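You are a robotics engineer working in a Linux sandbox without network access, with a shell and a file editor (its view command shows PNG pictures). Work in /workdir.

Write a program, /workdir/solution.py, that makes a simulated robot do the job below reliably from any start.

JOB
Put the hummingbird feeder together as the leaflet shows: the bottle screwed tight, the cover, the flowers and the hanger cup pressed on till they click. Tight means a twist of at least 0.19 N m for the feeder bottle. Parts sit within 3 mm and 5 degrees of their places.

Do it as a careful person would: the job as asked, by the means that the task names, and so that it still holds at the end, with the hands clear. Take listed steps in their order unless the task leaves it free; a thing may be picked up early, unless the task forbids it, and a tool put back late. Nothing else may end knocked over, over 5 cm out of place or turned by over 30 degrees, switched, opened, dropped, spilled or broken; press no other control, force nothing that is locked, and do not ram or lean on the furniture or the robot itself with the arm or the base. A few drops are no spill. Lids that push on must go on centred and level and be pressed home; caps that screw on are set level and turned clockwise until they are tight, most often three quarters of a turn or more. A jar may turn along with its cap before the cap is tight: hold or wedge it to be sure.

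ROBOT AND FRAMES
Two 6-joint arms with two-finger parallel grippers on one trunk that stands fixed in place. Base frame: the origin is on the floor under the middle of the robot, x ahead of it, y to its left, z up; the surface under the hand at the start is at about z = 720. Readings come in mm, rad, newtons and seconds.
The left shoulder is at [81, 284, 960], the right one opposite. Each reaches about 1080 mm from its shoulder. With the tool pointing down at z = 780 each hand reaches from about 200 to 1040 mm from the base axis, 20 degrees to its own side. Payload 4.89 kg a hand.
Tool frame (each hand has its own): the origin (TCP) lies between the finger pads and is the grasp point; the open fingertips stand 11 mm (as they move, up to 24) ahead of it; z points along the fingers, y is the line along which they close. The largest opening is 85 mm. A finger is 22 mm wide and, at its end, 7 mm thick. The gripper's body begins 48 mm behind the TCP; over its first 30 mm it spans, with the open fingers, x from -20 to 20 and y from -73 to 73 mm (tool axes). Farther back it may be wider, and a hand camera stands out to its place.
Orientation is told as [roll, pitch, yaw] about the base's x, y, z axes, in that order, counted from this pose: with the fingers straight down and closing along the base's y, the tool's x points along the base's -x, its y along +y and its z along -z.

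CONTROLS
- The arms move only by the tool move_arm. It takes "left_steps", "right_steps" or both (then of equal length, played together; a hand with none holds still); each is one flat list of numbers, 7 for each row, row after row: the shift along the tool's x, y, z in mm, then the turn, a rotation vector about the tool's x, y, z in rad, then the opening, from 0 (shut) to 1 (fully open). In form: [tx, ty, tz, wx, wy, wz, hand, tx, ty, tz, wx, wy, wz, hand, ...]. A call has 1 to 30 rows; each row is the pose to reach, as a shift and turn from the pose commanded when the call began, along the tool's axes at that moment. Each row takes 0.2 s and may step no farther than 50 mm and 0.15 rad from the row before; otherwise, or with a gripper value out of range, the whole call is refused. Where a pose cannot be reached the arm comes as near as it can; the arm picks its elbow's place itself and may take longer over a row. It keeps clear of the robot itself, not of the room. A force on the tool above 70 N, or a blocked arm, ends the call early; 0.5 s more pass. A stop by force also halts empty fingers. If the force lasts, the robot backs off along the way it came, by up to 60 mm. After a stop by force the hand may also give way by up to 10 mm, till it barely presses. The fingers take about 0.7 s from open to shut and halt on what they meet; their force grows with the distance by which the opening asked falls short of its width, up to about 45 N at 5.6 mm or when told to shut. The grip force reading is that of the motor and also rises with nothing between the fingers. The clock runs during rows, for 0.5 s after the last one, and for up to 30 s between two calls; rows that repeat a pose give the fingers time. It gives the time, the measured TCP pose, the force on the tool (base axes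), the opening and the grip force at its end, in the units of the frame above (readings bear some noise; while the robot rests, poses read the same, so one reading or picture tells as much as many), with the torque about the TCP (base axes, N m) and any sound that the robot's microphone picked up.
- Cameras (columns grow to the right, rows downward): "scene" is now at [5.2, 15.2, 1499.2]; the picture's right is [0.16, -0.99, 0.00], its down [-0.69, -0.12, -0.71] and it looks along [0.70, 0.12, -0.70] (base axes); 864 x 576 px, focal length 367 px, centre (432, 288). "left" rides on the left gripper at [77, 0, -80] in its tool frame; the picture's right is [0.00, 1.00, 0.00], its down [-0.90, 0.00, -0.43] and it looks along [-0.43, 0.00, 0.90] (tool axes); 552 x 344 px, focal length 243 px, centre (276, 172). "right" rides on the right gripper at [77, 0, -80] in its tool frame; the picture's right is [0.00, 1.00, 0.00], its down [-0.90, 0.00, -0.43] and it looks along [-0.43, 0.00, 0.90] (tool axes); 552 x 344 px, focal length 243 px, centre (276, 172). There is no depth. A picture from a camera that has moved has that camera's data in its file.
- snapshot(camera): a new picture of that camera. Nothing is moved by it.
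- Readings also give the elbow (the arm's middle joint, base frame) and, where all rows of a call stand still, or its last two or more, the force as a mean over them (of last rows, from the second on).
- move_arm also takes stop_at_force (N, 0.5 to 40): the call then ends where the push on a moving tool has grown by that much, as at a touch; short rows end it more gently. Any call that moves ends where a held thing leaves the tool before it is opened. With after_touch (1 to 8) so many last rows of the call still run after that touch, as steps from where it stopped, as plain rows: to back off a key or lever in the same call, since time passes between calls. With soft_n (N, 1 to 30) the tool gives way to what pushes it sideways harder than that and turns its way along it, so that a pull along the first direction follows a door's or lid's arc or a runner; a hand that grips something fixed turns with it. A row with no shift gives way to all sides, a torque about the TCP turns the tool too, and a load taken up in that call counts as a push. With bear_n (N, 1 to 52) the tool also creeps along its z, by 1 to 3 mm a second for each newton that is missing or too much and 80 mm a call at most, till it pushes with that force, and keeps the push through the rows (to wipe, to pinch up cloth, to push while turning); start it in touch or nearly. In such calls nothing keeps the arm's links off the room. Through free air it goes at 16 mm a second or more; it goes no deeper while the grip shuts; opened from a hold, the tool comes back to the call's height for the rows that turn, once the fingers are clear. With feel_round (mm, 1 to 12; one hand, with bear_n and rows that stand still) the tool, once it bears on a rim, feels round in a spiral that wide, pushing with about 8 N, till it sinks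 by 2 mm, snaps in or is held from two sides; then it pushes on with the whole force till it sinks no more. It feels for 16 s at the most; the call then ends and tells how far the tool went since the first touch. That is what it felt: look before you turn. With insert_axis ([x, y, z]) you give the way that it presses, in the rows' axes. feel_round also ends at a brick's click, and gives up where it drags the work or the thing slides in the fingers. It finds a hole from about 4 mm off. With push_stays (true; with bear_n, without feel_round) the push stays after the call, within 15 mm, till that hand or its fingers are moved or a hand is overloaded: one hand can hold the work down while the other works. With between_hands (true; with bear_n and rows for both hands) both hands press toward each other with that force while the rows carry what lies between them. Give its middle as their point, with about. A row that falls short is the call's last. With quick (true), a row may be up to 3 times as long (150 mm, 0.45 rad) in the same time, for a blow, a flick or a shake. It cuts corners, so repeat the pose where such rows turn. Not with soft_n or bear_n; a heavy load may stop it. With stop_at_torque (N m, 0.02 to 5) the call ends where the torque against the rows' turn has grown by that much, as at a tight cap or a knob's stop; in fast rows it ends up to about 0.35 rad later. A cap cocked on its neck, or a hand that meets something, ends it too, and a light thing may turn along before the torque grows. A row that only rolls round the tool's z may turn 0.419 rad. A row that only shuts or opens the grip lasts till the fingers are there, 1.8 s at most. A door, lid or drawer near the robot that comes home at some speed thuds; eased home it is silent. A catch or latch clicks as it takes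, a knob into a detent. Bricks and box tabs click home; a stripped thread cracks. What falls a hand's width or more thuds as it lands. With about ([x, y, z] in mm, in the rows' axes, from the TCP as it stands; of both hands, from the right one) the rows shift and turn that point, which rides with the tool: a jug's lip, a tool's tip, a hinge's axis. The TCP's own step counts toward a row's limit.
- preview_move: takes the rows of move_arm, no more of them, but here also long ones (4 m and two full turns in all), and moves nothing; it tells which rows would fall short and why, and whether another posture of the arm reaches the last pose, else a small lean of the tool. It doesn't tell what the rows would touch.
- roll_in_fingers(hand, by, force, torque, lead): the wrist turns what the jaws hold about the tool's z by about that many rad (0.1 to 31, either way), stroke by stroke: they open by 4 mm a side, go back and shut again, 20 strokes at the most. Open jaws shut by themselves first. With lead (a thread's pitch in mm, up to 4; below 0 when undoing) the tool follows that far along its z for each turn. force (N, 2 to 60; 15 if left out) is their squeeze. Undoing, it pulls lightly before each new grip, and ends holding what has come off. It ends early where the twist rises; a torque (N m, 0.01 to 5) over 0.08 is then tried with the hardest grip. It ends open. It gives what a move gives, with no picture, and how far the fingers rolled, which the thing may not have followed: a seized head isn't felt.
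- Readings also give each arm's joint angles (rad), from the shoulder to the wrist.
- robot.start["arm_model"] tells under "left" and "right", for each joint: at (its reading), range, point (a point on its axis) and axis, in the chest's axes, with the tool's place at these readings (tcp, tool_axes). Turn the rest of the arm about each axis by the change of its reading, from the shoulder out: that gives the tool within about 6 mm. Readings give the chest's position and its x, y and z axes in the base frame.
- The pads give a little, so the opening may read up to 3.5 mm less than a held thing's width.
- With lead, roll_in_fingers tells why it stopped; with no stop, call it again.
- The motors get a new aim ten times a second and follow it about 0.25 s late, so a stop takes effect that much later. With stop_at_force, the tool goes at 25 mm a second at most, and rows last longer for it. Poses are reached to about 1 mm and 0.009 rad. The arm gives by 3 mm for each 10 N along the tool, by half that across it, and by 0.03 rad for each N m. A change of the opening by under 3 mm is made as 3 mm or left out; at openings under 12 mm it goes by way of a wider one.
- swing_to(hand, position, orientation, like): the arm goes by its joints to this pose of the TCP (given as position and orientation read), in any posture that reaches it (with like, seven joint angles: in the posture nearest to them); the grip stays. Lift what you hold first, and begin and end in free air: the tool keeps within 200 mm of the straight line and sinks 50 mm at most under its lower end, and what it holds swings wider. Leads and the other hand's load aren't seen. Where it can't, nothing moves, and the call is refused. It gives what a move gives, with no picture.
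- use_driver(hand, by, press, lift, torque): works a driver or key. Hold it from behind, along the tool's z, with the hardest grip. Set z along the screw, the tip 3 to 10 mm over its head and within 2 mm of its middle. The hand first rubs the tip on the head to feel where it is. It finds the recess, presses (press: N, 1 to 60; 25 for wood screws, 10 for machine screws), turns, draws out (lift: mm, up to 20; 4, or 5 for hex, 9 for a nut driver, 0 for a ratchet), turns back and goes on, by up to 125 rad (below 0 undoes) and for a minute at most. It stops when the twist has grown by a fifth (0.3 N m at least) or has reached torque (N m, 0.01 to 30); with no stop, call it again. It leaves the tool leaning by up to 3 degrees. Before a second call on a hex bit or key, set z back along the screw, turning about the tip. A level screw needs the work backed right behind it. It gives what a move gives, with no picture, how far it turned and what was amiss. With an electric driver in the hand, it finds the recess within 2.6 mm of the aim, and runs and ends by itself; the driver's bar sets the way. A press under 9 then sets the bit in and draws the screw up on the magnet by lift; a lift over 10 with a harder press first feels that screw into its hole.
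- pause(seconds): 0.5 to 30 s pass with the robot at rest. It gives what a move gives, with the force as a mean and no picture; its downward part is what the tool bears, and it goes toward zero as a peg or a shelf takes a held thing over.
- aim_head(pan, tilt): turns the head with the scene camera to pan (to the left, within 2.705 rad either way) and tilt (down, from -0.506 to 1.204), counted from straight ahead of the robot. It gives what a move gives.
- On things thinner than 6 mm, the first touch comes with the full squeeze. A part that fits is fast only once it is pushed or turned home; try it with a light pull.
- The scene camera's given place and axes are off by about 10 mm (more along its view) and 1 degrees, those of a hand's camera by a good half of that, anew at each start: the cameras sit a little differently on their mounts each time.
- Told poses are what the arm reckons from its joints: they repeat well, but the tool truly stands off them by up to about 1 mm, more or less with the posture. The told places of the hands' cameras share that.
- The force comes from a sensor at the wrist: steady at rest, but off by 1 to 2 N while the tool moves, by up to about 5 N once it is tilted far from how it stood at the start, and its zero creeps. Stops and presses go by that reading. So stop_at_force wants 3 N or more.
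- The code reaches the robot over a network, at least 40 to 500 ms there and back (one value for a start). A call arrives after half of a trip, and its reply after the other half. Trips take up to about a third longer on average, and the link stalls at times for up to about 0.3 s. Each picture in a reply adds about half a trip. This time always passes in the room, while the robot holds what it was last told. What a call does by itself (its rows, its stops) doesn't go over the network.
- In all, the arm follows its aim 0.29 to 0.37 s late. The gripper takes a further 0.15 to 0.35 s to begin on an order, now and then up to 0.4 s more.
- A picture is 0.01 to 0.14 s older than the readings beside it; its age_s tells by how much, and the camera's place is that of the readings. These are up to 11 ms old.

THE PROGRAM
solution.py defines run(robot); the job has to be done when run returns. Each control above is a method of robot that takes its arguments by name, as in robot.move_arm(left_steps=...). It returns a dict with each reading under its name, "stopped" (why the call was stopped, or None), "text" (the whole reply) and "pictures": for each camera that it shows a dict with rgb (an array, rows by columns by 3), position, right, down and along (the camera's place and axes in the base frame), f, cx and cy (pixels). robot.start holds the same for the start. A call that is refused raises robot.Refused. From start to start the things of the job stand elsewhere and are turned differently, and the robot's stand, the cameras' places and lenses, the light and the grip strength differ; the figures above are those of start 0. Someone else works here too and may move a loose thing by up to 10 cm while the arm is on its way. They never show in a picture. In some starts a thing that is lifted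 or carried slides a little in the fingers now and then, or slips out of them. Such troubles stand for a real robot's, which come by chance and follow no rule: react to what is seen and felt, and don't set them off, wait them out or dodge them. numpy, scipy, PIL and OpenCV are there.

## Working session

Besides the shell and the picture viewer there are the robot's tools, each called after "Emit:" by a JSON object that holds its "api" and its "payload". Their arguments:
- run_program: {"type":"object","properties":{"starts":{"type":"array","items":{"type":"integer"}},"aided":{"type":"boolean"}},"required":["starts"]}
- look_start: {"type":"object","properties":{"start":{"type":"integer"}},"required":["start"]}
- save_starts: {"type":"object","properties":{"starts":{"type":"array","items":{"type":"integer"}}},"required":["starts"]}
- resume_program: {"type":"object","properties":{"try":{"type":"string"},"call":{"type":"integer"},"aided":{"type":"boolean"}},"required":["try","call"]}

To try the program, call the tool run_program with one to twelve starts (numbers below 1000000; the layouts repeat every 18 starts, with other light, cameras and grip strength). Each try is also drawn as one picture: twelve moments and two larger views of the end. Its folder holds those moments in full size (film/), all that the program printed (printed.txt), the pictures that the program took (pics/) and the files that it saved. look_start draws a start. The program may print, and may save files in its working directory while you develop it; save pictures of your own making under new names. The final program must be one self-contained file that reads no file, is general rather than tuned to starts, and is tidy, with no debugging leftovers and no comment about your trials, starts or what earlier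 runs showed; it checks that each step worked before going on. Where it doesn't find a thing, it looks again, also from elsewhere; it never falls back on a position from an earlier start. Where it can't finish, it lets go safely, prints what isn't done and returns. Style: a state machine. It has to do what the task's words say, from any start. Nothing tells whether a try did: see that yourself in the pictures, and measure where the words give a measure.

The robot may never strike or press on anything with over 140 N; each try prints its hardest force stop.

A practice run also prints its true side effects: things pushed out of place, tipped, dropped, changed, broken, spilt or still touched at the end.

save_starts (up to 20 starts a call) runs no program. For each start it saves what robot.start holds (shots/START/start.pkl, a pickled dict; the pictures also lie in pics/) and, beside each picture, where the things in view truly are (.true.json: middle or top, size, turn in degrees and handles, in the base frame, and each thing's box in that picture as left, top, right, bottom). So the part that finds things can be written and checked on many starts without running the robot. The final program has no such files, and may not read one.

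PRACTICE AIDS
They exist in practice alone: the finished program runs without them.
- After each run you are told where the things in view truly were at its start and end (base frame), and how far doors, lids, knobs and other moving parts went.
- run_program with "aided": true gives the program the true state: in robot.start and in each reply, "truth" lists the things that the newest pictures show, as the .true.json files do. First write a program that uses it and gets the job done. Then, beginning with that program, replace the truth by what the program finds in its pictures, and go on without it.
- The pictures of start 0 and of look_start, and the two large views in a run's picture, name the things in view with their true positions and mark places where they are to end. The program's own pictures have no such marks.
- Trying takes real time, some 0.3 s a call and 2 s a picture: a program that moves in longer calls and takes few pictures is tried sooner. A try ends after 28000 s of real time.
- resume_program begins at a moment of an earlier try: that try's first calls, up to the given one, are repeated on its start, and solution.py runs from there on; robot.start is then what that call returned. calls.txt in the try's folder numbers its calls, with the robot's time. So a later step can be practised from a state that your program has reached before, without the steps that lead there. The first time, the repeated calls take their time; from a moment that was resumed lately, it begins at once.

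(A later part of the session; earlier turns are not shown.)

```bash
cd /workdir; cat dev/c_vision.py
```

```text
# -------------------------------------------------------------------------------------- vision

TINT_LEVEL = {"red": 0.6, "yellow": 0.42, "clear": 0.22, "white": 0.3}
LEAST_STEP = {"red": 0.25, "yellow": 0.2, "clear": 0.1, "white": 0.15, "dark": 0.12, "hole": 0.2, "black": 0.3}
EDGE_NOISE = 0.35


def sample(image, pixels):
    flat = pixels.reshape(1, -1, 2).astype(np.float32)
    pieces = [cv2.remap(image, flat[:, k:k + 30000], None, cv2.INTER_LINEAR,
                        borderMode=cv2.BORDER_REPLICATE)[0] for k in range(0, flat.shape[1], 30000)]
    return np.concatenate(pieces).reshape(pixels.shape[:-1] + image.shape[2:])


def paint(canvas, pixels, value=1):
    hull = cv2.convexHull(np.clip(pixels, -9000, 9000).astype(np.float32))
    cv2.fillConvexPoly(canvas, np.round(hull * 16).astype(np.int32), value, shift=4)


class View:
    """A picture with its camera's pose, and colour maps measured against the table's wood."""

    def __init__(self, picture, camera, wood=None):
        self.rgb = picture["rgb"].astype(np.float32)
        self.camera, self.focal = camera, picture["f"]
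        self.centre = np.array([picture["cx"], picture["cy"]]) - 0.5
        self.size = np.array(self.rgb.shape[1::-1])
        self.hidden = np.zeros(self.rgb.shape[:2], np.float32)
        r, g, b = np.log(cv2.GaussianBlur(self.rgb, (0, 0), 0.7) + 8).transpose(2, 0, 1)
        if wood is None:
            pixels = self.project(corners(np.arange(500, 1000, 10), np.arange(-350, 600, 10), [TABLE]))
            pixels = pixels[self.shows(pixels)]
            wood = [np.median(sample(channel, pixels)) for channel in (r - g, b - g, g)]
        self.wood = wood
        warm, blue, bright = r - g - wood[0], b - g - wood[1], g - wood[2]
        grey = np.minimum(blue - warm, 0.6)
        self.maps = {"red": np.minimum(warm, 1.3),
                     "yellow": np.minimum(-blue - 1.5 * np.maximum(warm, 0), 1.0),
                     "clear": grey + np.minimum(bright + 0.6, 0),
                     "white": grey + np.minimum(bright + 0.5, 0),
                     "black": grey - 0.5 * bright,
                     "dark": -r,
                     "hole": -np.log(np.maximum(np.exp(r) - np.exp(g), 0) + 25)}

    def project(self, points):
        own = self.camera.inner(points)
        return self.centre + self.focal * own[..., :2] / np.maximum(own[..., 2:], 5.0)

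    def scale_at(self, point):
        """Pixels to the millimetre."""
        return self.focal / max(self.camera.inner(point)[2], 20.0)

    def rays(self, pixels):
        flat = (pixels - self.centre) / self.focal
        return np.concatenate([flat, np.ones(flat.shape[:-1] + (1,))], axis=-1)

    def point_at(self, pixel, z):
        ray = self.camera.R @ self.rays(pixel)
        return self.camera.p + ray * (z - self.camera.p[2]) / min(ray[2], -0.05)

    def shows(self, pixels, border=3):
        inside = np.all((pixels > border) & (pixels < self.size - 1 - border), axis=-1)
        return inside & (sample(self.hidden, pixels) < 0.5)

    def without(self, solids, margin=2):
        """The same view, blind wherever these solids appear."""
        cover = np.zeros_like(self.hidden)
        for solid in solids:
            ahead = solid[self.camera.inner(solid)[:, 2] > 10]
            if len(ahead) > 2:
                paint(cover, self.project(ahead))
        grown = cv2.dilate(cover, cv2.getStructuringElement(cv2.MORPH_ELLIPSE, (2 * margin + 1,) * 2))
        view = object.__new__(View)
        view.__dict__ = dict(self.__dict__, hidden=np.maximum(self.hidden, grown))
        return view

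    def mask(self, tint):
        return np.clip((self.maps[tint] / TINT_LEVEL[tint] - 1) * 2 + 0.5, 0, 1) * (1 - self.hidden)


def solids_of(*things):
    return [thing.pose.outer(solid) for thing in things for solid in thing.shape.solids]


def outline(view, solids, pose):
    """Points (own axes) on the outline of a union of convex solids, and their normals in the picture."""
    hulls = []
    for solid in solids:
        pixels = view.project(pose.outer(solid))
        order = cv2.convexHull(pixels.astype(np.float32), returnPoints=False)[:, 0]
        sides = np.roll(pixels[order], -1, axis=0) - pixels[order]
        hulls.append((solid[order], pixels[order], length(sides), unit(sides[:, ::-1] * (1, -1))))
    points, normals = [], []
    for hull in hulls:
        corner, _, lengths, normal = hull
        along = np.concatenate([[0], np.cumsum(lengths)])
        steps = np.linspace(0, along[-1], int(np.clip(along[-1] / 2.5, 16, 160)), endpoint=False)
        k = np.minimum(np.searchsorted(along, steps, "right") - 1, len(corner) - 1)
        share = (steps - along[k]) / (lengths[k] + 1e-9)
        own = corner[k] + share[:, None] * (np.roll(corner, -1, axis=0)[k] - corner[k])
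        pixels, free = view.project(pose.outer(own)), np.ones(len(k), bool)
        for other in hulls:
            if other is not hull:
                free &= (pixels @ other[3].T - np.sum(other[1] * other[3], axis=1)).max(axis=1) > 0.7
        points.append(own[free])
        normals.append(normal[k][free])
    return np.vstack(points), np.vstack(normals)


def find_edges(view, tint, pixels, normals, reach):
    """Where, along each normal, the tint falls off; nan where it doesn't."""
    offsets = np.arange(-reach - 3, reach + 3.1, 0.5)
    profile = sample(view.maps[tint], pixels[:, None] + offsets[:, None] * normals[:, None])
    total = np.concatenate([np.zeros((len(pixels), 1)), np.cumsum(profile, axis=1)], axis=1)
    mean = (total[:, 5:] - total[:, :-5]) / 5
    fall = mean[:, :-6] - mean[:, 6:]
    offsets = offsets[5:-5]
    best = np.argmax(np.minimum(fall, 4 * LEAST_STEP[tint] + 0.2 * fall)
                     * (1 - 0.4 * (offsets / (reach + 1)) ** 2), axis=1)
    found = fall[np.arange(len(best)), best] > LEAST_STEP[tint]
    edge, near = offsets[best], np.linspace(-2.5, 2.5, 11)
    for _ in range(2):
        colours = sample(view.rgb, pixels[:, None] + (edge[:, None] + near)[..., None] * normals[:, None])
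        outer = colours[:, -2:].mean(axis=1, keepdims=True)
        contrast = colours[:, :2].mean(axis=1, keepdims=True) - outer
        inside = np.sum((colours - outer) * contrast, axis=2) / (np.sum(contrast ** 2, axis=2) + 1e-6)
        edge = edge + 5.5 * (np.clip(inside, 0, 1).mean(axis=1) - 0.5)
    return np.where(found & view.shows(pixels + edge[:, None] * normals), edge, np.nan)


def freedom(shifts=(), turns=()):
    """Ways in which a pose may be wrong, each a vector as long as its likely error."""
    return np.array([[*v, 0, 0, 0] for v in shifts] + [[0, 0, 0, *v] for v in turns], float).T


@dataclass
class Fit:
    pose: Pose
    support: float      # share of the visible outline that lies on an edge
    seen: float         # share of the outline that is visible
    surprise: float     # how far the pose moved, in likely errors


def fit_outline(view, shape, pose, ways, reaches=(6, 3, 2, 2), details=False):
    """Moves a pose in the given ways till the shape's outline lies on edges of the picture."""
    curves = [] if shape.tint == "dark" else [(shape.tint, shape.solids)]
    if details:
        curves += [("hole" if shape.tint == "red" else "dark", [rim]) for rim in shape.holes]
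        curves += [(shape.tint, [ring]) for ring in shape.rings if view.scale_at(pose.p) > 0.7]
    start, pivot, amounts = pose, pose.p + shape.middle * pose.z, np.zeros(ways.shape[1])
    support = seen = 0.0
    for reach in reaches:
        points, normals, targets, whole = [], [], [], 0
        for tint, solids in curves:
            own, normal = outline(view, solids, pose)
            pixels = view.project(pose.outer(own))
            whole += len(own)
            shown = view.shows(pixels)
            if shown.any():
                own, normal, pixels = own[shown], normal[shown], pixels[shown]
                points.append(own)
                normals.append(normal)
                targets.append(np.sum(pixels * normal, axis=1) + find_edges(view, tint, pixels, normal, reach))
        if not points:
            return Fit(start, 0.0, 0.0, 0.0)
        points, normals, targets = np.vstack(points), np.vstack(normals), np.concatenate(targets)
        visible, found = len(points), np.isfinite(targets)
        points, normals, targets = points[found], normals[found], targets[found]
        if len(points) < 6:
            return Fit(start, 0.0, visible / whole, 0.0)
        for softness in (reach / 2, reach / 3, reach / 4):
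            world = pose.outer(points)
            own = view.camera.inner(world)
            miss = np.sum(view.project(world) * normals, axis=1) - targets
            slope = np.column_stack([normals, -np.sum(normals * own[:, :2], axis=1) / own[:, 2]])
            slope = slope * view.focal / own[:, 2:] @ view.camera.R.T
            middle = pose.p + shape.middle * pose.z
            jacobian = np.hstack([slope, np.cross(world - middle, slope)]) @ ways
            weight = min(1.0, 40 / len(miss)) / EDGE_NOISE ** 2 / (1 + (miss / softness) ** 2)
            amounts -= np.linalg.solve(jacobian.T * weight @ jacobian + np.eye(len(amounts)),
                                       jacobian.T @ (weight * miss) + amounts)
            change = ways @ amounts
            pose = start.turned(turn(change[3:]), pivot).shifted(change[:3])
        miss = np.sum(view.project(pose.outer(points)) * normals, axis=1) - targets
        support, seen = np.exp(-(miss / 1.2) ** 2).sum() / visible, visible / whole
    return Fit(pose, support, seen, length(amounts))


def overlaps(view, shape, poses, slack):
    """For each pose: how well its silhouette covers a patch of the tint, at the best shift near by."""
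    middle = poses[0].p + shape.middle * poses[0].z
    centre, scale = view.project(middle), view.scale_at(middle)
    zoom = 9.0 / (shape.radius * scale)
    extent = max(np.abs(view.project(pose.outer(solid)) - centre).max()
                 for pose in poses for solid in shape.solids)
    half, play = int(min(extent * zoom, 70)) + 5, int(slack * scale * zoom)
    to_window = np.hstack([zoom * np.eye(2), (half + play - zoom * centre)[:, None]])
    mask, known = (cv2.warpAffine(cv2.GaussianBlur(image, (0, 0), max(0.4 / zoom, 0.3)), to_window,
                                  (2 * (half + play) + 1,) * 2)
                   for image in (view.mask(shape.tint), 1 - view.hidden))
    results = []
    for pose in poses:
        fine = np.zeros((4 * (2 * half + 1),) * 2, np.float32)
        for solid in shape.solids:
            paint(fine, ((view.project(pose.outer(solid)) - centre) * zoom + half) * 4 + 1.5)
        body = cv2.resize(fine, (2 * half + 1,) * 2, interpolation=cv2.INTER_AREA)
        around = cv2.dilate(body, cv2.getStructuringElement(cv2.MORPH_ELLIPSE, (9, 9))) - body
        common, stray, area = (cv2.matchTemplate(image, kernel, cv2.TM_CCORR)
                               for image, kernel in ((mask, body), (mask, around), (known, body)))
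        share = common / (np.maximum(area, 0.75 * body.sum()) + stray + 1e-6)
        row, column = np.unravel_index(np.argmax(share), share.shape)
        own = pose.p + shape.middle * pose.z
        moved = view.point_at(view.project(own) + (np.array([column, row]) - play) / zoom, own[2])
        results.append((float(share[row, column]), pose.shifted(moved - own)))
    return results


def top_view(view, image, z, step, area):
    """An image as seen from straight above on the plane at this height, and its pixels' places."""
    xs, ys = (np.arange(low, high, step) for low, high in area)
    places = np.stack([*np.meshgrid(xs, ys, indexing="ij"), np.full((len(xs), len(ys)), z)], axis=-1)
    pixels = view.project(places)
    return sample(image, pixels), view.shows(pixels, 0), places


def peaks(response, least, spacing, most):
    highest = cv2.dilate(response, np.ones((spacing, spacing)))
    found = np.argwhere((response == highest) & (response > least))
    chosen = []
    for index in found[np.argsort(-response[tuple(found.T)])]:
        if all(np.abs(index - other).max() > spacing / 2 for other in chosen):
            chosen.append(tuple(index))
        if len(chosen) == most:
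            break
    return chosen


def table_freedom(shape, pose, slack=20.0):
    lying = abs(pose.z[2]) < 0.98
    turns = [0.4 * Z] * bool(lying or shape.holes) + [0.4 * pose.z] * (len(shape.spins) > 1)
    return freedom([slack * X, slack * Y], turns)


def ring_share(view, place):
    """The share of a perch ring round this place that shows as a thin red line."""
    rings = [view.project(level(place) + circle(RING_RADIUS + d, TABLE + RING_Z)) for d in (-4, -2, 0, 2, 4, 12)]
    shown = view.shows(rings[2])
    if shown.sum() < 12:
        return 0.0
    *on, outer = (sample(view.maps["red"], ring[shown]) for ring in rings)
    return np.mean(np.diff([outer, np.max(on[1:], axis=0)], axis=0) > 0.15)


def with_hole_yaw(view, shape, pose):
    """The cover's pose turned so that its holes fall on dark spots, or on flowers."""
    yaws = np.arange(-45, 45) * DEG
    places = np.array([[turn(yaw * Z) @ rim.mean(axis=0) for rim in shape.holes] for yaw in yaws])
    spread = circle(2.5, 0, count=6)
    pixels = view.project(pose.outer(places[:, :, None] + spread))
    dark = sample(view.maps["hole"], pixels)
    dark = np.clip(dark - np.median(dark, axis=(0, 2), keepdims=True), 0, 0.8) * view.shows(pixels)
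    petals = sample(view.mask("yellow"), view.project(pose.outer(places[:, :, None] + 4 * spread + 14 * Z)))
    best = np.argmax((dark + 0.5 * petals).sum(axis=(1, 2)))
    return Pose(pose.p, pose.R @ turn(yaws[best] * Z))


def with_spoke_yaw(view, shape, pose):
    """The dish's pose turned so that a spoke lies along its x."""
    yaws = np.arange(-30, 30) * DEG
    points = np.array([[r * heading(yaw + k * 60 * DEG) + RING_Z * Z for k in range(6) for r in (65, 69, 73)]
                       for yaw in yaws])
    pixels = view.project(pose.outer(points))
    red = sample(view.maps["red"], pixels) * view.shows(pixels)
    profile = np.convolve(np.tile(red.sum(axis=1), 3), np.hanning(9), "same")[len(yaws):2 * len(yaws)]
    return Pose(pose.p, pose.R @ turn(yaws[np.argmax(profile)] * Z))


def with_details(view, shape, pose):
    """The dish or the cover fitted closely, with its turn from the spokes or holes."""
    pose = (with_hole_yaw if shape.holes else with_spoke_yaw)(view, shape, pose)
    return fit_outline(view, shape, pose, table_freedom(shape, pose), (2, 2), True)


def detect_part(view, shape, area):
    step = shape.radius / 4
    mask = cv2.GaussianBlur(view.mask(shape.tint), (0, 0), 1.0)
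    top, shown, places = top_view(view, mask, TABLE + min(shape.middle, shape.radius), step, area)
    top *= shown
    response = cv2.GaussianBlur(top, (0, 0), 2.5) - 0.8 * cv2.GaussianBlur(top, (0, 0), 7)
    things = []
    for index in peaks(response, 0.15, 7, shape.count + 4):
        poses = [resting(shape, places[index], tilt, yaw, spin) for tilt in shape.tilts
                 for yaw in (shape.yaws if 0.1 < tilt < 3 else [0.0])
                 for spin in (shape.spins[:1] if 0.1 < tilt < 3 else shape.spins)]
        matches = sorted(overlaps(view, shape, poses, 1.5 * shape.radius), key=lambda match: -match[0])
        if matches[0][0] < 0.45:
            continue
        tried, rivals = [], []
        for share, pose in matches:
            if share > matches[0][0] - 0.2 and len(tried) < 5 and all(pose.z @ z < 0.85 for z in tried):
                tried.append(pose.z)
                rivals.append(settle(view, shape, pose))
        things.append(max(rivals, key=lambda thing: thing.score))
    if shape in (DISH, BASE):
        things = [thing for thing in things if ring_share(view, thing.middle) > 0.6]
    return [thing for thing in things if thing.score > (0.5 if shape is LEAFLET else 0.6)]


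def settle(view, shape, pose):
    """A resting thing fitted from a rough pose, and scored."""
    fit = fit_outline(view, shape, pose, table_freedom(shape, pose))
    if len(shape.spins) > 1:
        poses = [Pose(fit.pose.p, fit.pose.R @ turn(spin * Z)) for spin in shape.spins]
        pose = max(overlaps(view, shape, poses, 3), key=lambda match: match[0])[1]
        fit = fit_outline(view, shape, pose, table_freedom(shape, pose), (3, 2))
    if fit.seen < 0.55 or fit.support < 0.3:
        return Thing(shape, fit.pose)
    pose = with_details(view, shape, fit.pose).pose if shape.holes or shape.rings else fit.pose
    return Thing(shape, pose, (overlaps(view, shape, [pose], 0)[0][0] + fit.support) / 2)


def edge_contrast(view, shape, pose):
    """How clearly the edges of a block's top show, from 0 to 1."""
    half, steps = shape.boxes[0][1], np.linspace(-0.9, 0.9, 12)[:, None]
    pairs = [[side * (half[k] + d) * np.eye(3)[k] + steps * half[1 - k] * np.eye(3)[1 - k] + shape.middle * Z
              for k in (0, 1) for side in (-1, 1)] for d in (-2.5, 2.5)]
    inner, outer = sample(view.maps["dark"], view.project(pose.outer(np.array(pairs))))
    return np.mean(np.minimum(np.abs(inner - outer) / 0.2, 1))


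def detect_block(view, shape, area):
    """The wooden blocks hardly differ from the table: they are found by their dark holes."""
    step = np.ptp(shape.holes[0][:, 1]) / 6
    top, shown, places = top_view(view, view.maps["dark"], TABLE + shape.middle, step, area)
    plain = top_view(view, np.maximum(view.mask("red"), view.hidden), TABLE + shape.middle, step, area)[0]
    plain = cv2.GaussianBlur(np.maximum(plain, ~shown), (0, 0), 5) < 0.25
    response = (cv2.GaussianBlur(top, (0, 0), 1.5) - cv2.GaussianBlur(top, (0, 0), 4)) * plain
    spots = [places[index] for index in peaks(response, 0.08, 9, 40 if shape is RACK else 10)]
    if shape is RACK:
        poses = [resting(shape, (a + b) / 2, yaw=bearing(b - a)) for a, b in combinations(spots, 2)
                 if abs(length(b - a) - 150) < 9
                 and all(length(np.array(spots) - (a + k * (b - a) / 3)).min() < 6 for k in (1, 2))]
    else:
        poses = [resting(shape, spot) for spot in spots]
    things = []
    for pose in poses:
        fit = fit_outline(view, shape, pose, table_freedom(shape, pose), (4, 2), True)
        if fit.seen > 0.7 and fit.support > 0.5:
            yaws = [0.0] if shape is RACK else np.arange(0, 90, 3) * DEG
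            pose = max((Pose(fit.pose.p, fit.pose.R @ turn(yaw * Z)) for yaw in yaws),
                       key=lambda pose: edge_contrast(view, shape, pose))
            things.append(Thing(shape, pose, (fit.support + edge_contrast(view, shape, pose)) / 2))
    return [thing for thing in things if thing.score > 0.55]


def detect(view, shapes, area=TABLE_AREA):
    """The things of these shapes that rest on the table. Each one found hides what is in its outline."""
    found = []
    for shape in shapes:
        finder = detect_block if shape.tint == "dark" else detect_part
        things = [thing for thing in finder(view, shape, area)
                  if all(low - 40 < c < high + 40 for c, (low, high) in zip(thing.middle, area))]
        things = distinct(things)[:shape.count]
        if things and shape is not FLOWER:
            view = view.without(solids_of(*things), 1)
        found += things
    return found


def distinct(things):
    kept = []
    for thing in sorted(things, key=lambda thing: -thing.score):
        if all(length(level(thing.middle - other.middle)) > 1.5 * thing.shape.radius for other in kept):
            kept.append(thing)
    return kept


def fit_mount(mount, shots):
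    """A hand camera's pose on the tool, such that its (tool pose, view, things) shots agree."""
    sights = [(k, tool, view.rays(view.project(thing.middle)), thing)
              for k, (tool, view, things) in enumerate(shots) for thing in things]
    rivals = np.array([[a[0] != b[0] and a[3].shape is b[3].shape for b in sights] for a in sights])
    shot_of = np.array([sight[0] for sight in sights])

    def changed(change):
        return mount @ Pose(change[:3], turn(change[3:]))

    def places(change):
        cameras = [tool @ changed(change) for tool, _, _ in shots]
        starts = np.array([cameras[k].p for k in shot_of])
        rays = np.array([cameras[k].R @ ray for k, _, ray, _ in sights])
        drops = np.array([sight[3].middle[2] for sight in sights]) - starts[:, 2]
        return (starts + rays * (drops / rays[:, 2])[:, None])[:, :2]

    change, likely = np.zeros(6), np.repeat([8.0, 1.5 * DEG], 3)
    for reach in (70, 25, 8, 3):
        found = places(change) if sights else np.zeros((0, 2))
        apart = np.where(rivals, length(found[:, None] - found[None]), np.inf)
        pairs = np.array([(i, j) for i, j in combinations(range(len(sights)), 2) if apart[i, j] < reach
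                          and apart[i, j] == apart[i, shot_of == shot_of[j]].min()])
        if len(pairs) < 6:
            return mount, 0
        noise = reach / 6

        def misses(change):
            found = places(change)
            return np.concatenate([(found[pairs[:, 0]] - found[pairs[:, 1]]).ravel() / noise, change / likely])

        change = least_squares(misses, change, x_scale=likely, loss="cauchy", f_scale=1.5).x
    return changed(change), len(pairs)


def agreed(sightings, hints):
    """The things that several pictures agree on. Hints are rough sightings that add weight."""
    things = []
    for shape in {thing.shape: None for thing in sightings + hints}:
        groups = []
        for thing in sorted((t for t in sightings if t.shape is shape), key=lambda t: -t.score):
            near = [group for group in groups if length(level(group[0].middle - thing.middle)) < 25]
            near[0].append(thing) if near else groups.append([thing])
        rough = [hint for hint in hints if hint.shape is shape]
        weighed = [(sum(t.score - 0.55 for t in group)
                    + 0.2 * any(length(hint.middle - group[0].middle) < 60 for hint in rough), group[0])
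                   for group in groups]
        weighed += [(0.14, hint) for hint in rough
                    if all(length(hint.middle - group[0].middle) >= 60 for group in groups)]
        weighed.sort(key=lambda pair: -pair[0])
        things += [thing for weight, thing in weighed[:shape.count] if weight > 0.13]
    return things


def fit_held(view, shape, tool, expected):
    """The pose of a thing between the fingers, which may have slid or swung from the expected one."""
    def ways(slide, swing):
        across = [unit(v - expected.z * (v @ expected.z)) for v in (np.cross(tool.y, expected.z), tool.y)]
        return freedom([slide * tool.x, 1.0 * tool.y, slide * tool.z],
                       [1.5 * DEG * across[0], swing * DEG * across[1], 0.3 * expected.z])

    def fitted(pose, slide, swing, reaches):
        if len(shape.spins) > 1:
            poses = [Pose(pose.p, pose.R @ turn(spin * Z)) for spin in np.arange(8) * 9 * DEG]
            fits = [fit_outline(view, shape, pose, ways(slide, swing), reaches[:2]) for pose in poses]
            pose = Pose(pose.p, pose.R @ turn(9 * DEG * np.argmax([fit.support for fit in fits]) * Z))
        fit = fit_outline(view, shape, pose, ways(slide, swing), reaches)
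        if shape.holes:
            fit.pose = fit_outline(view, shape, with_hole_yaw(view, shape, fit.pose), ways(slide, swing), (2, 2),
                                   True).pose
        return fit

    best = fitted(expected, 1.5, 2, (6, 3, 2, 2))
    if best.support < 0.8 or best.surprise > 3:
        pads = tool.outer(12 * Z)
        starts = [(0, 0, 0), (0, 0, -12), (0, 0, 12), (0, 0, -25), (0, 0, 25), (7, 0, 0), (-7, 0, 0), (0, 7, 0),
                  (0, -7, 0)]
        for dx, dz, swing in starts:
            pose = expected.turned(turn(swing * DEG * tool.y), pads).shifted(dx * tool.x + dz * tool.z)
            fit = fitted(pose, 6, 10, (16, 8, 4, 2, 2))
            if fit.support > best.support + 0.04 and fit.seen > 0.7 * best.seen:
                best = fit
    return best
```

```bash
cd /workdir; cat dev/d_arm.py dev/e_plan.py
```

```text
# ---------------------------------------------------------------------------------------- arms

UPPER_ARM, FOREARM, SIDE_OFFSET, WRIST_LINK, TOOL_LENGTH = 425.0, 392.0, 134.0, 100.0, 242.0
JOINT_LOW = np.array([-2.0, -1.0, 0.3, -0.2, 0.45, -2.95])
JOINT_HIGH = np.array([2.0, 1.9, 2.6, 4.0, 2.7, 2.95])
FULL_GAP = 85.0


class Setback(Exception):
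    """A step did not work out."""


class Link:
    """The robot, with its newest readings and the clicks heard so far."""

    def __init__(self, robot):
        self.robot, self.readings, self.clicks = robot, dict(robot.start), 0

    def call(self, control, **arguments):
        try:
            reply = getattr(self.robot, control)(**arguments)
        except self.robot.Refused as refusal:
            raise Setback(f"{control} was refused: {refusal}") from refusal
        self.readings.update(reply)
        for line in reply["text"].splitlines():
            self.clicks += "heard" in line and ("snap" in line or "click" in line)
        return reply


def camera_pose(picture):
    axes = np.stack([picture["right"], picture["down"], picture["along"]], axis=1)
    return Pose(picture["position"], Rotation.from_matrix(axes).as_matrix())


def hand_balls(gap):
    """Balls (x, y, z, radius, in the tool's axes) that fill fingers, gripper and camera."""
    tip, half = fingertip(gap), gap / 2
    balls = []
    for side in (-1, 1):
        balls += [(x, side * y, z, 0) for x in (-11, -4, 4, 11) for y in (half, half + 7.5)
                  for z in (tip, tip - 9, tip - 18, tip - 28)]
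        balls += [(0, side * (half + 8), tip - 26, 8), (0, side * (half + 10), tip - 46, 14)]
        balls += [(0, side * y, -66, 22) for y in (14, 22 + 0.19 * gap, 28 + 0.29 * gap)]
        balls += [(76, side * 16, -88, 22)]
    balls += [(0, 0, -100, 44), (45, 0, -100, 22), (0, 0, -140, 46), (0, 0, -190, 52)]
    return np.array(balls, float)


def load_balls(thing):
    """Points on a held thing, in the same form."""
    rings = [circle(r, z, count=max(8, int(r / 2.5))) for r, z0, z1 in thing.shape.drums
             for z in np.linspace(z0, z1, 2 + int((z1 - z0) / 30))]
    points = thing.pose.outer(np.vstack(rings))
    return np.column_stack([points, np.zeros(len(points))])


class Arm:
    def __init__(self, link, name):
        self.link, self.name = link, name
        self.side = 1 if name == "left" else -1
        self.base = np.array([60.0, 420.0 * self.side, 960.0])
        self.opening = min(self.gap, FULL_GAP)
        self.mount = self.pose.inverse() @ camera_pose(link.readings["pictures"][name])
        self.calibrated, self.wood = False, None
        self.load = None        # the held thing, in the tool's axes

    def reading(self, name):
        return np.array(self.link.readings[f"{self.name}_{name}"], float)

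    @property
    def pose(self):
        return Pose(self.reading("position"),
                    Rotation.from_euler("xyz", self.reading("orientation")).as_matrix() @ DOWN)

    @property
    def gap(self):
        return float(self.reading("finger_gap"))

    @property
    def joints(self):
        return np.delete(self.reading("joint angles"), 2)

    @property
    def held(self):
        return Thing(self.load.shape, self.pose @ self.load.pose)

    def solve(self, pose):
        """Joint angles for a pose of the tool, or None where the arm has no comfortable posture."""
        wrist = pose.p - TOOL_LENGTH * pose.z - self.base
        out = np.hypot(wrist[0], wrist[1])
        if out < 280:
            return None
        pan = bearing(wrist) + self.side * np.arcsin(SIDE_OFFSET / out)
        rest = turn(-pan * Z) @ pose.R @ DOWN
        pitch = np.arctan2(rest[0, 2], rest[2, 2])
        r = np.sqrt(out ** 2 - SIDE_OFFSET ** 2) - WRIST_LINK * np.cos(pitch)
        z = wrist[2] + WRIST_LINK * np.sin(pitch)
        cosine = (r * r + z * z - UPPER_ARM ** 2 - FOREARM ** 2) / (2 * UPPER_ARM * FOREARM)
        elbow = np.arccos(np.clip(cosine, -1, 1))
        lift = np.arctan2(r, z) - np.arctan2(FOREARM * np.sin(elbow), UPPER_ARM + FOREARM * cosine)
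        joints = np.array([-self.side * pan, lift, elbow, lift + elbow - pitch,
                           np.pi / 2 - self.side * np.arcsin(np.clip(rest[1, 2], -1, 1)),
                           self.side * np.arctan2(rest[1, 0], rest[1, 1])])
        return joints if np.all((joints > JOINT_LOW) & (joints < JOINT_HIGH)) else None

    def chain(self, joints):
        """The tool's pose at these joint angles, and balls that fill forearm and wrist."""
        pan, pitch = turn(-self.side * joints[0] * Z), joints[1] + joints[2] - joints[3]
        R = (pan @ turn(pitch * Y) @ turn(self.side * (joints[4] - np.pi / 2) * X)
             @ turn(self.side * joints[5] * Z) @ DOWN)
        elbow = UPPER_ARM * turn(joints[1] * Y)[:, 2]
        end = elbow + FOREARM * turn((joints[1] + joints[2]) * Y)[:, 2]
        offset = end - self.side * SIDE_OFFSET * Y
        wrist = offset + WRIST_LINK * turn(pitch * Y)[:, 0]
        centres = self.base + np.array([*np.linspace(elbow, end, 6), (end + offset) / 2, offset, wrist]) @ pan.T
        return Pose(centres[-1] + TOOL_LENGTH * R[:, 2], R), np.column_stack([centres, np.full(9, 66.0)])

    def balls(self, joints, gap, load=None):
        """Balls that fill the arm, its hand and what it holds."""
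        pose, arm = self.chain(joints)
        hand = np.vstack([hand_balls(gap)] + ([load_balls(load)] if load else []))
        return np.vstack([np.column_stack([pose.outer(hand[:, :3]), hand[:, 3]]), arm])

    def strain(self, joints):
        """How awkward a posture is."""
        return (8 * max(0.0, 0.7 - joints[2]) + 0.4 * joints[5] ** 2 + 2 * (joints[4] - np.pi / 2) ** 2
                + 2 * max(0.0, 1.4 - joints[3]) + 4 * max(0.0, joints[2] - 2.2))

    def play(self, poses, **options):
        """One call through these poses. Gives why it was stopped, if it was."""
        back = self.pose.inverse()
        steps = [float(number) for step in (back @ pose for pose in poses)
                 for number in (*step.p, *turn_vector(step.R), self.opening / FULL_GAP)]
        return self.link.call("move_arm", **{f"{self.name}_steps": steps}, **options)["stopped"]

    def follow(self, path):
        """Goes along a path through free air."""
        for first in range(0, len(path), 28):
            piece = path[first:first + 28]
            stopped = self.play(piece + piece[-1:] * 2)
            if stopped or length(self.pose.p - piece[-1].p) > 12 or self.pose.angle_to(piece[-1]) > 0.06:
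                raise Setback(f"the {self.name} arm fell short ({stopped})")

    def move(self, goal):
        self.follow(line(self.pose, goal))

    def feel(self, goal, force, step=5.0):
        """Goes straight toward the goal. Tells whether it was stopped by a touch."""
        path = line(self.pose, goal, step)
        for first in range(0, len(path), 29):
            piece = path[first:first + 29]
            if self.play(piece + piece[-1:], stop_at_force=force):
                return True
        return False

    def press(self, force, rows=10, **options):
        """Pushes straight down with this force."""
        pose = self.pose
        return self.play([pose] * rows, bear_n=force, insert_axis=[float(c) for c in -Z @ pose.R], **options)

    def set_gap(self, gap):
        self.opening = float(np.clip(gap, 0, FULL_GAP))
        self.link.call("move_arm", **{f"{self.name}_steps": [0.0] * 6 + [self.opening / FULL_GAP]})

    def view(self, picture, tool, gap):
        """A picture of this hand's camera: as it is, and blind where the fingers are."""
        plain = View(picture, tool @ self.mount, self.wood)
        self.wood = plain.wood
        return plain, plain.without([tool.outer(solid) for solid in finger_solids(gap)],
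                                    4 if self.calibrated else 22)

    def photograph(self):
        return self.link.call("snapshot", camera=self.name)["pictures"][self.name], self.pose, self.gap


def line(start, goal, step=40.0):
    count = int(max(length(goal.p - start.p) / step, start.angle_to(goal) / 0.13)) + 1
    return [start.toward(goal, (k + 1) / count) for k in range(count)]


# ------------------------------------------------------------------------------------ planning

CARRY_FLOOR = TABLE + 64        # nothing that lies on the table stands this high
BACK_WALL, SIDE_LIMITS = 1230.0, (-760.0, 800.0)


class Room:
    """What an arm has to keep clear of."""

    def __init__(self, things, balls):
        self.things, self.balls = things, balls

    def clearance(self, balls):
        centres, radii = balls[:, :3], balls[:, 3]
        low, high = (centres - radii[:, None]).min(axis=0), (centres + radii[:, None]).max(axis=0)
        gaps = [60.0, 3 * (low[2] - TABLE), BACK_WALL - high[0], low[1] - SIDE_LIMITS[0], SIDE_LIMITS[1] - high[1]]
        for thing in self.things:
            near = length(centres - thing.middle) - radii < (400 if thing.shape is LEAFLET else 165)
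            if near.any():
                margin = 6 if thing.shape is LEAFLET else 0
                gaps.append((thing.distance(centres[near]) - radii[near]).min() - margin)
        apart = length(centres[:, None] - self.balls[None, :, :3]) - radii[:, None] - self.balls[None, :, 3]
        return min(*gaps, apart.min(initial=99.0) - 10)

    def along(self, arm, poses, gap, load=None):
        """The least clearance at these poses; far below zero if one is out of reach."""
        postures = [arm.solve(pose) for pose in poses]
        if any(joints is None for joints in postures):
            return -999.0
        return min(self.clearance(arm.balls(joints, gap, load)) for joints in postures)


def raised(arm, pose, z):
    """The pose lifted to this height, and drawn in as far as the arm's reach asks."""
    pose = pose.shifted(max(0.0, z - pose.p[2]) * Z)
    inward = unit(level(arm.base - pose.p))
    return next((near for near in (pose.shifted(d * inward) for d in range(0, 200, 10))
                 if arm.solve(near) is not None), pose)


def swing(arm, start, goal, straight):
    """From one pose to another, the tool turning as it does when the joints move evenly."""
    ends = [arm.joints if arm.solve(start) is None else arm.solve(start), arm.solve(goal)]
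    if ends[1] is None:
        return None
    count = int(max(length(goal.p - start.p) / 40, np.abs(ends[1] - ends[0])[3:].max() / 0.13)) + 1
    while True:
        shares = np.arange(1, count + 1) / count
        path = [arm.chain(ends[0] + share * (ends[1] - ends[0]))[0] for share in shares]
        if straight:
            path = [Pose(start.p + share * (goal.p - start.p), pose.R) for share, pose in zip(shares, path)]
        if all(length(b.p - a.p) < 45 and a.angle_to(b) < 0.135 for a, b in zip([start] + path, path)):
            return path
        count += 1 + count // 8


def route(arm, goal, room):
    """The lowest path to the goal that stays clear: up, across and down."""
    start, gap = arm.pose, max(arm.gap, arm.opening)
    at_ends = [room.clearance(arm.balls(arm.joints, gap, arm.load)), room.along(arm, [goal], gap, arm.load)]
    far = length(level(goal.p - start.p)) > 25 or start.angle_to(goal) > 0.3
    for rise, straight in product((0, 20, 45, 75, 110, 160, 220, 300), (True, False)):
        height = (min if rise == 0 else max)(start.p[2], goal.p[2]) + max(rise - 20, 0)
        up, down = raised(arm, start, height), raised(arm, goal, height)
        across = swing(arm, up, down, straight)
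        if across is None or room.along(arm, across, gap, arm.load) < (18 if far else min(18, min(at_ends) - 3)):
            continue
        lowest = min((balls[:, 2] - balls[:, 3]).min()
                     for balls in (arm.balls(arm.solve(pose), gap, arm.load) for pose in across))
        legs = [line(start, up, 20), line(down, goal, 20)]
        if (lowest > CARRY_FLOOR or not far) and all(
                room.along(arm, leg, gap, arm.load) > min(10, end - 3)
                for leg, end in zip(legs, at_ends)):
            return line(start, up) + [up] + across + [down] + line(down, goal)
    raise Setback(f"no clear way for the {arm.name} arm")


def viewpoint(arm, target, distance, room, roll=0.0, leans=(0, 10, 20, 30, 40, 50)):
    """A pose from which the hand camera sees the target above the fingers, or None."""
    outward = bearing(target - arm.base)
    for lean, aside in product(leans, (0, 30, -30, 60, -60)):
        R = turn((outward + aside * DEG) * Z) @ turn(-lean * DEG * Y) @ turn(roll * Z) @ DOWN
        pose = Pose(target - R @ arm.mount.outer(distance * unit(np.array([0, -0.17, 1.0]))), R)
        if room.along(arm, [pose], max(arm.gap, arm.opening), arm.load) > 25:
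            return pose
    return None


@dataclass
class Grasp:
    pose: Pose
    width: float
    opening: float
    cost: float
    direct: bool        # the part can be fitted from this grasp, without laying it down anew

    @property
    def standoff(self):
        away = Z - self.pose.z
        return self.pose.shifted(away * 78 / away[2])


def pinch(point, closing, approach, lean, width, bite):
    """The tool's pose with its fingertips so far past the point, leaning about the closing line."""
    z = turn(lean * DEG * closing) @ approach
    return Pose(point - (fingertip(width) - bite) * z, axes_from(z, np.cross(closing, z)))


def standing_grasps(thing):
    shape, foot = thing.shape, thing.pose.p
    for k in range(24):
        closing = heading(k * 15 * DEG + (bearing(thing.pose.x) if shape is DISH else 0))
        for lean in (0, 10, -10, 20, -20, 30, -30, 40, -40):
            sine, cosine, cost = abs(np.sin(lean * DEG)), np.cos(lean * DEG), abs(lean) / 3
            if shape is DISH and k % 4 == 2 and abs(lean) <= 30:
                for side in (-1, 1):
                    point = foot + side * 55 * closing + 22 * Z
                    yield Grasp(pinch(point, closing, -Z, lean, 3.3, 8.5), 3.3, 19, cost, True)
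            elif shape is COVER and abs(lean) <= 30:
                point = foot + (PLATE_TOP + 2 + 10 * cosine + 11 * sine) * Z
                yield Grasp(pinch(point, closing, -Z, lean, 41, 10), 41, 62, cost, True)
            elif shape is CUP and abs(lean) <= 30:
                yield Grasp(pinch(thing.middle, closing, -Z, lean, 48, 12), 48, 68, cost, True)
            elif shape is FLOWER and thing.pose.z[2] > 0:
                bite = min(8.5, (10.3 - 9 * sine) / cosine)
                pose = pinch(thing.middle, closing, -Z, lean, 30, bite)
                yield Grasp(pose.shifted(2 * np.sign(pose.x[2].round(3)) * pose.x), 30, 46, cost, True)
            elif shape is FLOWER and abs(lean) == 40:
                pose = pinch(level(foot) + (TABLE + 4.8) * Z, closing, -Z, lean, 15, 0)
                yield Grasp(pose.shifted(9 * np.sign(pose.x[2]) * pose.x), 15, 32, 0, False)


def lying_grasps(thing):
    shape, axis = thing.shape, thing.pose.z
    width, opening, places, bites, best_lean = {BOTTLE: (55, 72, (112, 90, 65), (19, 11), 45),
                                                CUP: (48, 66, (24.5,), (15, 9), 45),
                                                FLOWER: (30, 44, (22.6,), (6,), 35)}[shape]
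    across = unit(np.cross(Z, axis))
    for place, bite, roll, lean, side in product(places, bites, (0, 10, -10, 20, -20, 30, -30),
                                                 (best_lean + 7, best_lean, best_lean - 7, 15, 0, -20, -35), (1, -1)):
        rolled = turn(roll * DEG * axis)
        pose = pinch(thing.pose.p + place * axis, side * rolled @ across, -rolled @ Z, side * lean, width, bite)
        direct = abs(lean - best_lean) < 8 and place == places[0] and (shape is FLOWER or pose.x[2] > 0)
        cost = (abs(lean - best_lean) / 2 if direct else abs(lean) / 8) + abs(roll) / 3 + (bites[0] - bite) / 2
        yield Grasp(pose, width, opening, cost, direct)


def best_grasp(arm, thing, room, follow_up, turning=0.0):
    """The cheapest grasp that the arm can make, or None. follow_up(grasp) is the cost of what comes after."""
    candidates = []
    for grasp in lying_grasps(thing) if 0.3 < thing.tilt < 2.8 else standing_grasps(thing):
        joints = arm.solve(grasp.pose)
        if joints is not None:
            grasp.cost += arm.strain(joints) + 25 * (not grasp.direct) + turning * arm.pose.angle_to(grasp.pose)
            candidates.append(grasp)
    best = None
    for grasp in sorted(candidates, key=lambda grasp: grasp.cost):
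        limit = best.cost if best else np.inf
        if grasp.cost > limit - 2:
            break
        clear = room.along(arm, [grasp.pose], grasp.opening)
        if clear > 2.5:
            clear = min(clear, room.along(arm, [grasp.pose], grasp.width),
                        room.along(arm, [grasp.pose.toward(grasp.standoff, k) for k in (0.2, 0.5, 1)], grasp.opening))
        if clear > 2.5 and grasp.cost + 60 / clear < limit:
            grasp.cost += 60 / clear + follow_up(grasp)
            if grasp.cost < limit:
                best = grasp
    return best


def upright_poses(pose, foot, yaws):
    """A thing stood upright on this point by the shortest turn, then turned about its axis."""
    R = turn_onto(pose.z, Z) @ pose.R
    return [Pose(foot, turn((yaw - bearing(R[:, 0])) * Z) @ R) for yaw in yaws]


def lying_poses(arm, load, place):
    """Poses in which a held thing can be left at this place, handy for the next grasp."""
    shape, axis = load.shape, load.pose.z
    tilts = {BOTTLE: (90,), CUP: (90,), FLOWER: (62, 90)}.get(shape, (0,))
    if shape is FLOWER and axis[2] < -0.93:
        tilts = (0,)
    poses = []
    for tilt, aside, drop in product(np.array(tilts) * DEG, np.arange(-75, 76, 25) * DEG, (0, 3, 6)):
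        up = np.cos(tilt) * axis + np.sin(tilt) * unit(axis * axis[2] - Z)
        R = turn_onto(up, Z) @ load.pose.R
        R = turn((bearing(arm.base - place) + aside - bearing(R[:, 2] if tilt else R[:, 0])) * Z) @ R
        poses.append(on_table(shape, place, R).shifted(drop * Z))
    return poses


def best_placing(arm, load, poses, room, gap, turning=0.0):
    """The cost and the best of these poses of a held thing; an endless cost if none will do."""
    best, options = (np.inf, None), []
    for pose in poses:
        tool = pose @ load.pose.inverse()
        joints = arm.solve(tool)
        if joints is not None and tool.z[2] < -0.5 and arm.solve(tool.shifted(45 * Z)) is not None:
            options.append((arm.strain(joints) + turning * arm.pose.angle_to(tool) + pose.p[2] - poses[0].p[2],
                            joints, pose))
    for cost, joints, pose in sorted(options, key=lambda option: option[0]):
        if cost < best[0] - 0.2:
            clear = room.clearance(arm.balls(joints, gap))
            if clear > 0.7 and cost + 12 / clear < best[0]:
                best = cost + 12 / clear, pose
    return best


def free_places(things, near, radius):
    """Places on the table round which this radius is free, the roomiest and nearest first."""
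    places = corners(np.arange(540, 821, 20), np.arange(-260, 461, 20), [TABLE + 15])
    room = np.min([thing.distance(places) for thing in things] + [np.full(len(places), 999.0)], axis=0) - radius
    worth = np.minimum(room, 50) - 0.15 * length(level(places - near))
    return [level(places[k]) + TABLE * Z for k in np.argsort(-worth) if room[k] > 8]
```

```bash
cd /workdir; sed -n 1,300p dev/f_job.py
```

```text
# ------------------------------------------------------------------------------------- the job

@dataclass
class Fitting:
    """How a part goes onto the feeder. Heights are those of its foot over the dish's foot."""
    missed: float       # where it is stopped if it is not over its opening
    entered: float      # where it is stopped inside its opening
    seated: float       # where it ends
    play: float         # how far off it may be
    forces: tuple       # pushes to try till it clicks


FITTINGS = {COVER: Fitting(26.0, 22.8, COVER_SEAT, 2.5, (42, 52)),
            FLOWER: Fitting(COVER_SEAT + PLATE_TOP, 23.3, FLOWER_SEAT, 0.9, (20, 30, 42)),
            BOTTLE: Fitting(COVER_SEAT + COLLAR_TOP, BOTTLE_START, BOTTLE_START, 1.8, ()),
            CUP: Fitting(188.0, 182.0, CUP_SEAT, 1.8, (28, 38, 48))}
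NUDGES = ((0, 0), (0, 0), (1, 0), (-1, 0), (0, 1), (0, -1))
SURVEY_SHOTS = ((670, 330, 0), (900, 330, 0), (830, 140, -80), (720, 100, 165), (780, 140, 80))
WORK_PLACE = np.array([560.0, 60.0, TABLE])
THREAD_PITCH, TIGHT_TORQUE = 4.0, 0.34
MOST_SETBACKS = 24


def around(point, reach):
    return tuple((max(c - reach, low), min(c + reach, high)) for c, (low, high) in zip(point, TABLE_AREA))


class Job:
    """The state machine. Each state does one step, checks it, and gives the next state."""

    def __init__(self, robot):
        self.link = Link(robot)
        self.arms = [Arm(self.link, name) for name in ("left", "right")]
        self.things = []        # all that stands or lies on the table, but the feeder
        self.feeder = None      # the dish, later the dish with its cover
        self.mounted = []       # flowers, bottle and cup, in the feeder's axes
        self.dish_placed = self.tight = False
        self.arm = self.part = self.grasp = None
        self.setbacks = 0

    def run(self):
        state = self.survey
        while state:
            try:
                state = state()
            except Setback as setback:
                print(f"{state.__name__}: {setback}")
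                self.setbacks += 1
                state = self.recover if self.setbacks <= MOST_SETBACKS else self.finish

    # ---- what is known

    def count(self, shape):
        if shape is COVER:
            return int(self.feeder is not None and self.feeder.shape is BASE)
        return sum(thing.shape is shape for thing in self.mounted)

    def assembly(self):
        if self.feeder is None:
            return []
        return [self.feeder] + [Thing(thing.shape, self.feeder.pose @ thing.pose) for thing in self.mounted]

    def loose_shapes(self):
        return [shape for shape in LOOSE if self.count(shape) < shape.count]

    def other(self, arm):
        return self.arms[arm is self.arms[0]]

    def room(self, arm, *ignored):
        other = self.other(arm)
        return Room([thing for thing in self.things + self.assembly() if thing not in ignored],
                    other.balls(other.joints, other.gap, other.load))

    def unfinished(self):
        steps = [("the cover is not on", self.count(COVER)),
                 (f"{4 - self.count(FLOWER)} flowers are not in", self.count(FLOWER) == 4),
                 ("the bottle is not screwed tight", self.tight),
                 ("the hanger cup is not on", self.count(CUP))]
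        return [text for text, done in steps if not done]

    def openings(self, shape):
        """Where the foot of the next part of this shape may end, in the feeder's axes."""
        taken = [level(thing.pose.p) for thing in self.mounted if thing.shape is shape]
        places = [place for place in (HOLE_PLACES if shape is FLOWER else [np.zeros(3)])
                  if all(length(place - other) > 10 for other in taken)]
        return [place + FITTINGS[shape].seated * Z for place in places]

    def mounting(self, arm, load, gap, turning=0.0):
        """The cost and the best pose in which this arm can bring a held part to its seat."""
        if load.shape is COVER:
            yaws = bearing(self.feeder.pose.x) + (45 + 30 * np.arange(12)) * DEG
        else:
            yaws = np.arange(24) * 15 * DEG
        poses = [pose for place in self.openings(load.shape)
                 for pose in upright_poses(load.pose, self.feeder.pose.outer(place), yaws)]
        return best_placing(arm, load, poses, self.room(arm, self.part), gap, turning)

    def laying(self, arm, load, gap):
        """The cost and the best pose in which this arm can put a held part on the table."""
        room = self.room(arm, self.part)
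        if load.shape is DISH:
            places = free_places(room.things, WORK_PLACE, 90)
        else:
            places = free_places(room.things, np.array([680.0, 60 + 200 * arm.side, TABLE]), 45 + load.shape.middle)
        for place in places[:12:3]:
            poses = (upright_poses(load.pose, place, np.arange(18) * 20 * DEG) if load.shape is DISH
                     else lying_poses(arm, load, place))
            cost, pose = best_placing(arm, load, poses, room, gap)
            if pose is not None:
                return cost, pose
        return np.inf, None

    def plan_grasp(self, arm, turning=0.0):
        def follow_up(grasp):
            load = Thing(self.part.shape, grasp.pose.inverse() @ self.part.pose)
            mounts = grasp.direct and self.part.shape is not DISH
            return (self.mounting if mounts else self.laying)(arm, load, grasp.width + 8)[0]

        return best_grasp(arm, self.part, self.room(arm, self.part), follow_up, turning)

    # ---- moving and looking

    def travel(self, arm, goal, *ignored):
        if goal is None:
            raise Setback(f"the {arm.name} arm can't get there")
        if length(goal.p - arm.pose.p) > 0.3 or arm.pose.angle_to(goal) > 0.003:
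            arm.follow(route(arm, goal, self.room(arm, *ignored)))

    def park(self, arm):
        goal = Pose((450, 600 * arm.side, 1080), turn(0.3 * arm.side * Z) @ DOWN)
        if length(goal.p - arm.pose.p) > 20:
            self.travel(arm, goal)

    def let_go(self, arm, gap):
        """Opens the fingers and draws the hand back."""
        arm.set_gap(gap)
        arm.load = None
        arm.move(raised(arm, arm.pose.shifted(-30 * arm.pose.z), 0))
        arm.move(raised(arm, arm.pose, arm.pose.p[2] + 45))

    def without_known(self, view):
        """The view without the leaflet, whose drawings look like the parts."""
        return view.without(solids_of(*[thing for thing in self.things if thing.shape is LEAFLET]), 3)

    def track_feeder(self, view):
        """Follows small moves of the feeder. Tells whether it is where it was, or near by."""
        feeder, *parts = self.assembly()
        ways = freedom([10 * X, 10 * Y])
        clear = view.without(solids_of(*parts), 3)
        reach = int(np.clip(6 * view.scale_at(feeder.middle), 4, 12))
        fit = fit_outline(clear, feeder.shape, feeder.pose, ways, (reach, 4, 2))
        if fit.seen > 0.25 and fit.support > 0.35:
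            fit = with_details(clear, feeder.shape, fit.pose)
        elif self.count(BOTTLE):
            bottle = next(part for part in parts if part.shape is BOTTLE)
            fit = fit_outline(view, BOTTLE, bottle.pose, freedom([2 * X, 2 * Y]), (reach, 4, 2, 2))
            fit.pose = feeder.pose.shifted(fit.pose.p - bottle.pose.p)
        if fit.seen > 0.25 and fit.support > 0.45:
            self.feeder.pose = fit.pose
        return fit.seen > 0.25 and fit.support > 0.45

    def move_feeder(self, pose):
        """Takes a new pose of the feeder, counting its holes so that the flowers stay where they show."""
        old = bearing(self.feeder.pose.x)
        period = (90 if self.feeder.shape is BASE else 60) * DEG
        self.feeder.pose = Pose(pose.p, turn((old + wrapped(bearing(pose.x) - old, period)) * Z))

    def find_feeder(self, arm):
        """Looks for the feeder from high above."""
        self.park(self.other(arm))
        for roll in (0, 90 * DEG, -90 * DEG):
            self.travel(arm, viewpoint(arm, level(self.feeder.middle) + TABLE * Z, 400, self.room(arm), roll))
            view = self.without_known(arm.view(*arm.photograph())[1])
            found = detect(view, [self.feeder.shape], around(self.feeder.middle, 220))
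            if found:
                return self.move_feeder(found[0].pose)
        self.things = [thing for thing in self.things if thing.shape is LEAFLET]
        raise Setback("the feeder is not where it was")

    def look_for_part(self, arm, reach):
        """Brings the part and its neighbours up to date. Tells whether the part was seen."""
        view, part = self.without_known(arm.view(*arm.photograph())[1]), self.part
        if part is not self.feeder:
            view = view.without(solids_of(*self.assembly()), 3)
        shapes = [DISH] * (part is self.feeder) + self.loose_shapes()
        found = [thing for thing in detect(view, shapes, around(part.middle, reach))
                 if thing.score > 0.66 or length(thing.middle - part.middle) < 15]
        for known in self.things:
            same = [thing for thing in found if thing.shape is known.shape and known is not part
                    and length(level(thing.middle - known.middle)) < (20 if known.shape is FLOWER else 140)]
            if same:
                found.remove(same[0])
                known.pose = same[0].pose
        found = [thing for thing in found if thing.shape is part.shape]
        if found:
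            part.pose = min(found, key=lambda thing: length(thing.middle - part.middle)).pose
        return bool(found)

    def check_load(self, arm):
        if abs(arm.gap - self.grasp.width + 1) > (2.2 if arm.load.shape is DISH else 8):
            name, arm.load = arm.load.shape.name, None
            raise Setback(f"the {name} is not between the fingers")

    def look_at_load(self, arm):
        """Measures how the part sits between the fingers. Gives the view without it."""
        picture, tool, gap = arm.photograph()
        self.check_load(arm)
        plain, view = arm.view(picture, tool, gap)
        shape = arm.load.shape
        fit = fit_held(plain if shape in (FLOWER, CUP) else view, shape, tool, arm.held.pose)
        if fit.support > 0.5:
            arm.load = Thing(shape, tool.inverse() @ fit.pose)
        return view.without(solids_of(arm.held), 3)

    # ---- states

    def survey(self):
        """Looks over the whole table, from the head and with both hands."""
        for arm in self.arms:
            self.park(arm)
        self.link.call("aim_head", pan=0.1, tilt=0.8)
        picture = self.link.call("snapshot", camera="scene")["pictures"]["scene"]
        shapes = [self.feeder.shape if self.feeder else DISH] + self.loose_shapes()
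        hints = detect(View(picture, camera_pose(picture)), [LEAFLET] + shapes)
        self.things = ([thing for thing in self.things if thing.shape is LEAFLET]
                       or [thing for thing in hints if thing.shape is LEAFLET])
        sightings = []
        for arm in self.arms:
            arm.set_gap(FULL_GAP)
            shots = []
            for x, y, roll in SURVEY_SHOTS:
                target = np.array([x + 15 * (self.setbacks % 3), 90 + arm.side * y, TABLE])
                pose = viewpoint(arm, target, 440, self.room(arm), roll * DEG * arm.side)
                if pose is not None:
                    self.travel(arm, pose)
                    shots.append(arm.photograph())
            self.park(arm)
            sightings += self.read_survey(arm, shots, shapes)
        things = agreed(sightings, [hint for hint in hints if hint.shape is not LEAFLET])
        feeders = [thing for thing in things if thing.shape is shapes[0]]
        if not feeders:
            raise Setback("the dish is not to be seen")
        if self.feeder:
            self.move_feeder(feeders[0].pose)
        self.feeder = self.feeder or feeders[0]
        for shape in shapes[1:]:
            loose = [thing for thing in things if thing.shape is shape and self.feeder.distance(thing.middle[None]) > 0]
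            self.things += loose[:shape.count - self.count(shape)]
        shape = self.next_shape()
        if shape not in (None, DISH) and all(thing.shape is not shape for thing in self.things):
            raise Setback(f"no {shape.name} is to be seen")
        return self.choose

    def read_survey(self, arm, shots, shapes):
        """The things in a hand's pictures. The first time, they calibrate its camera."""
        def sighted():
            views = [arm.view(*shot)[1] for shot in shots]
            for leaflet in self.things if arm.calibrated else ():
                fits = [fit_outline(view, LEAFLET, leaflet.pose, table_freedom(LEAFLET, leaflet.pose, 40),
                                    (24, 12, 5, 2)) for view in views]
                best = max(fits, key=lambda fit: fit.support * min(fit.seen, 0.3))
                if best.support > 0.6 and best.seen > 0.15:
                    leaflet.pose = best.pose
            return [(shot[1], view, detect(self.without_known(view), shapes)) for shot, view in zip(shots, views)]

        first = not arm.calibrated
        found = sighted()
        if first:
            arm.mount, pairs = fit_mount(arm.mount, found)
            arm.calibrated = pairs >= 8
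            found = sighted()
            arm.mount = fit_mount(arm.mount, found)[0]
        return [thing for _, _, things in found for thing in things]

    def next_shape(self):
        if not self.dish_placed:
            return DISH
        return next((shape for shape in (COVER, FLOWER, BOTTLE, CUP) if self.count(shape) < shape.count), None)

    def choose(self):
        """Decides on the next step in the leaflet's order, and on the part and the hand for it."""
        if self.feeder is None:
            return self.survey
        if self.count(BOTTLE) and not self.tight:
            return self.screw
        shape = self.next_shape()
        if shape is None:
            return self.inspect
        parts = [thing for thing in self.things + [self.feeder] if thing.shape is shape]
        if not parts:
            return self.survey
        plans = []
        for self.part, arm in product(parts, self.arms):
            grasp = self.plan_grasp(arm) if arm.calibrated and arm.side * (self.part.middle[1] - 60) > -260 else None
            if grasp:
                plans.append((grasp.cost + 2 * (arm is not self.arm), self.part, arm, grasp))
        if not plans:
            self.things = [thing for thing in self.things if thing not in parts]
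            raise Setback(f"no hand can take the {shape.name}")
        _, self.part, self.arm, self.grasp = min(plans, key=lambda plan: plan[0])
```

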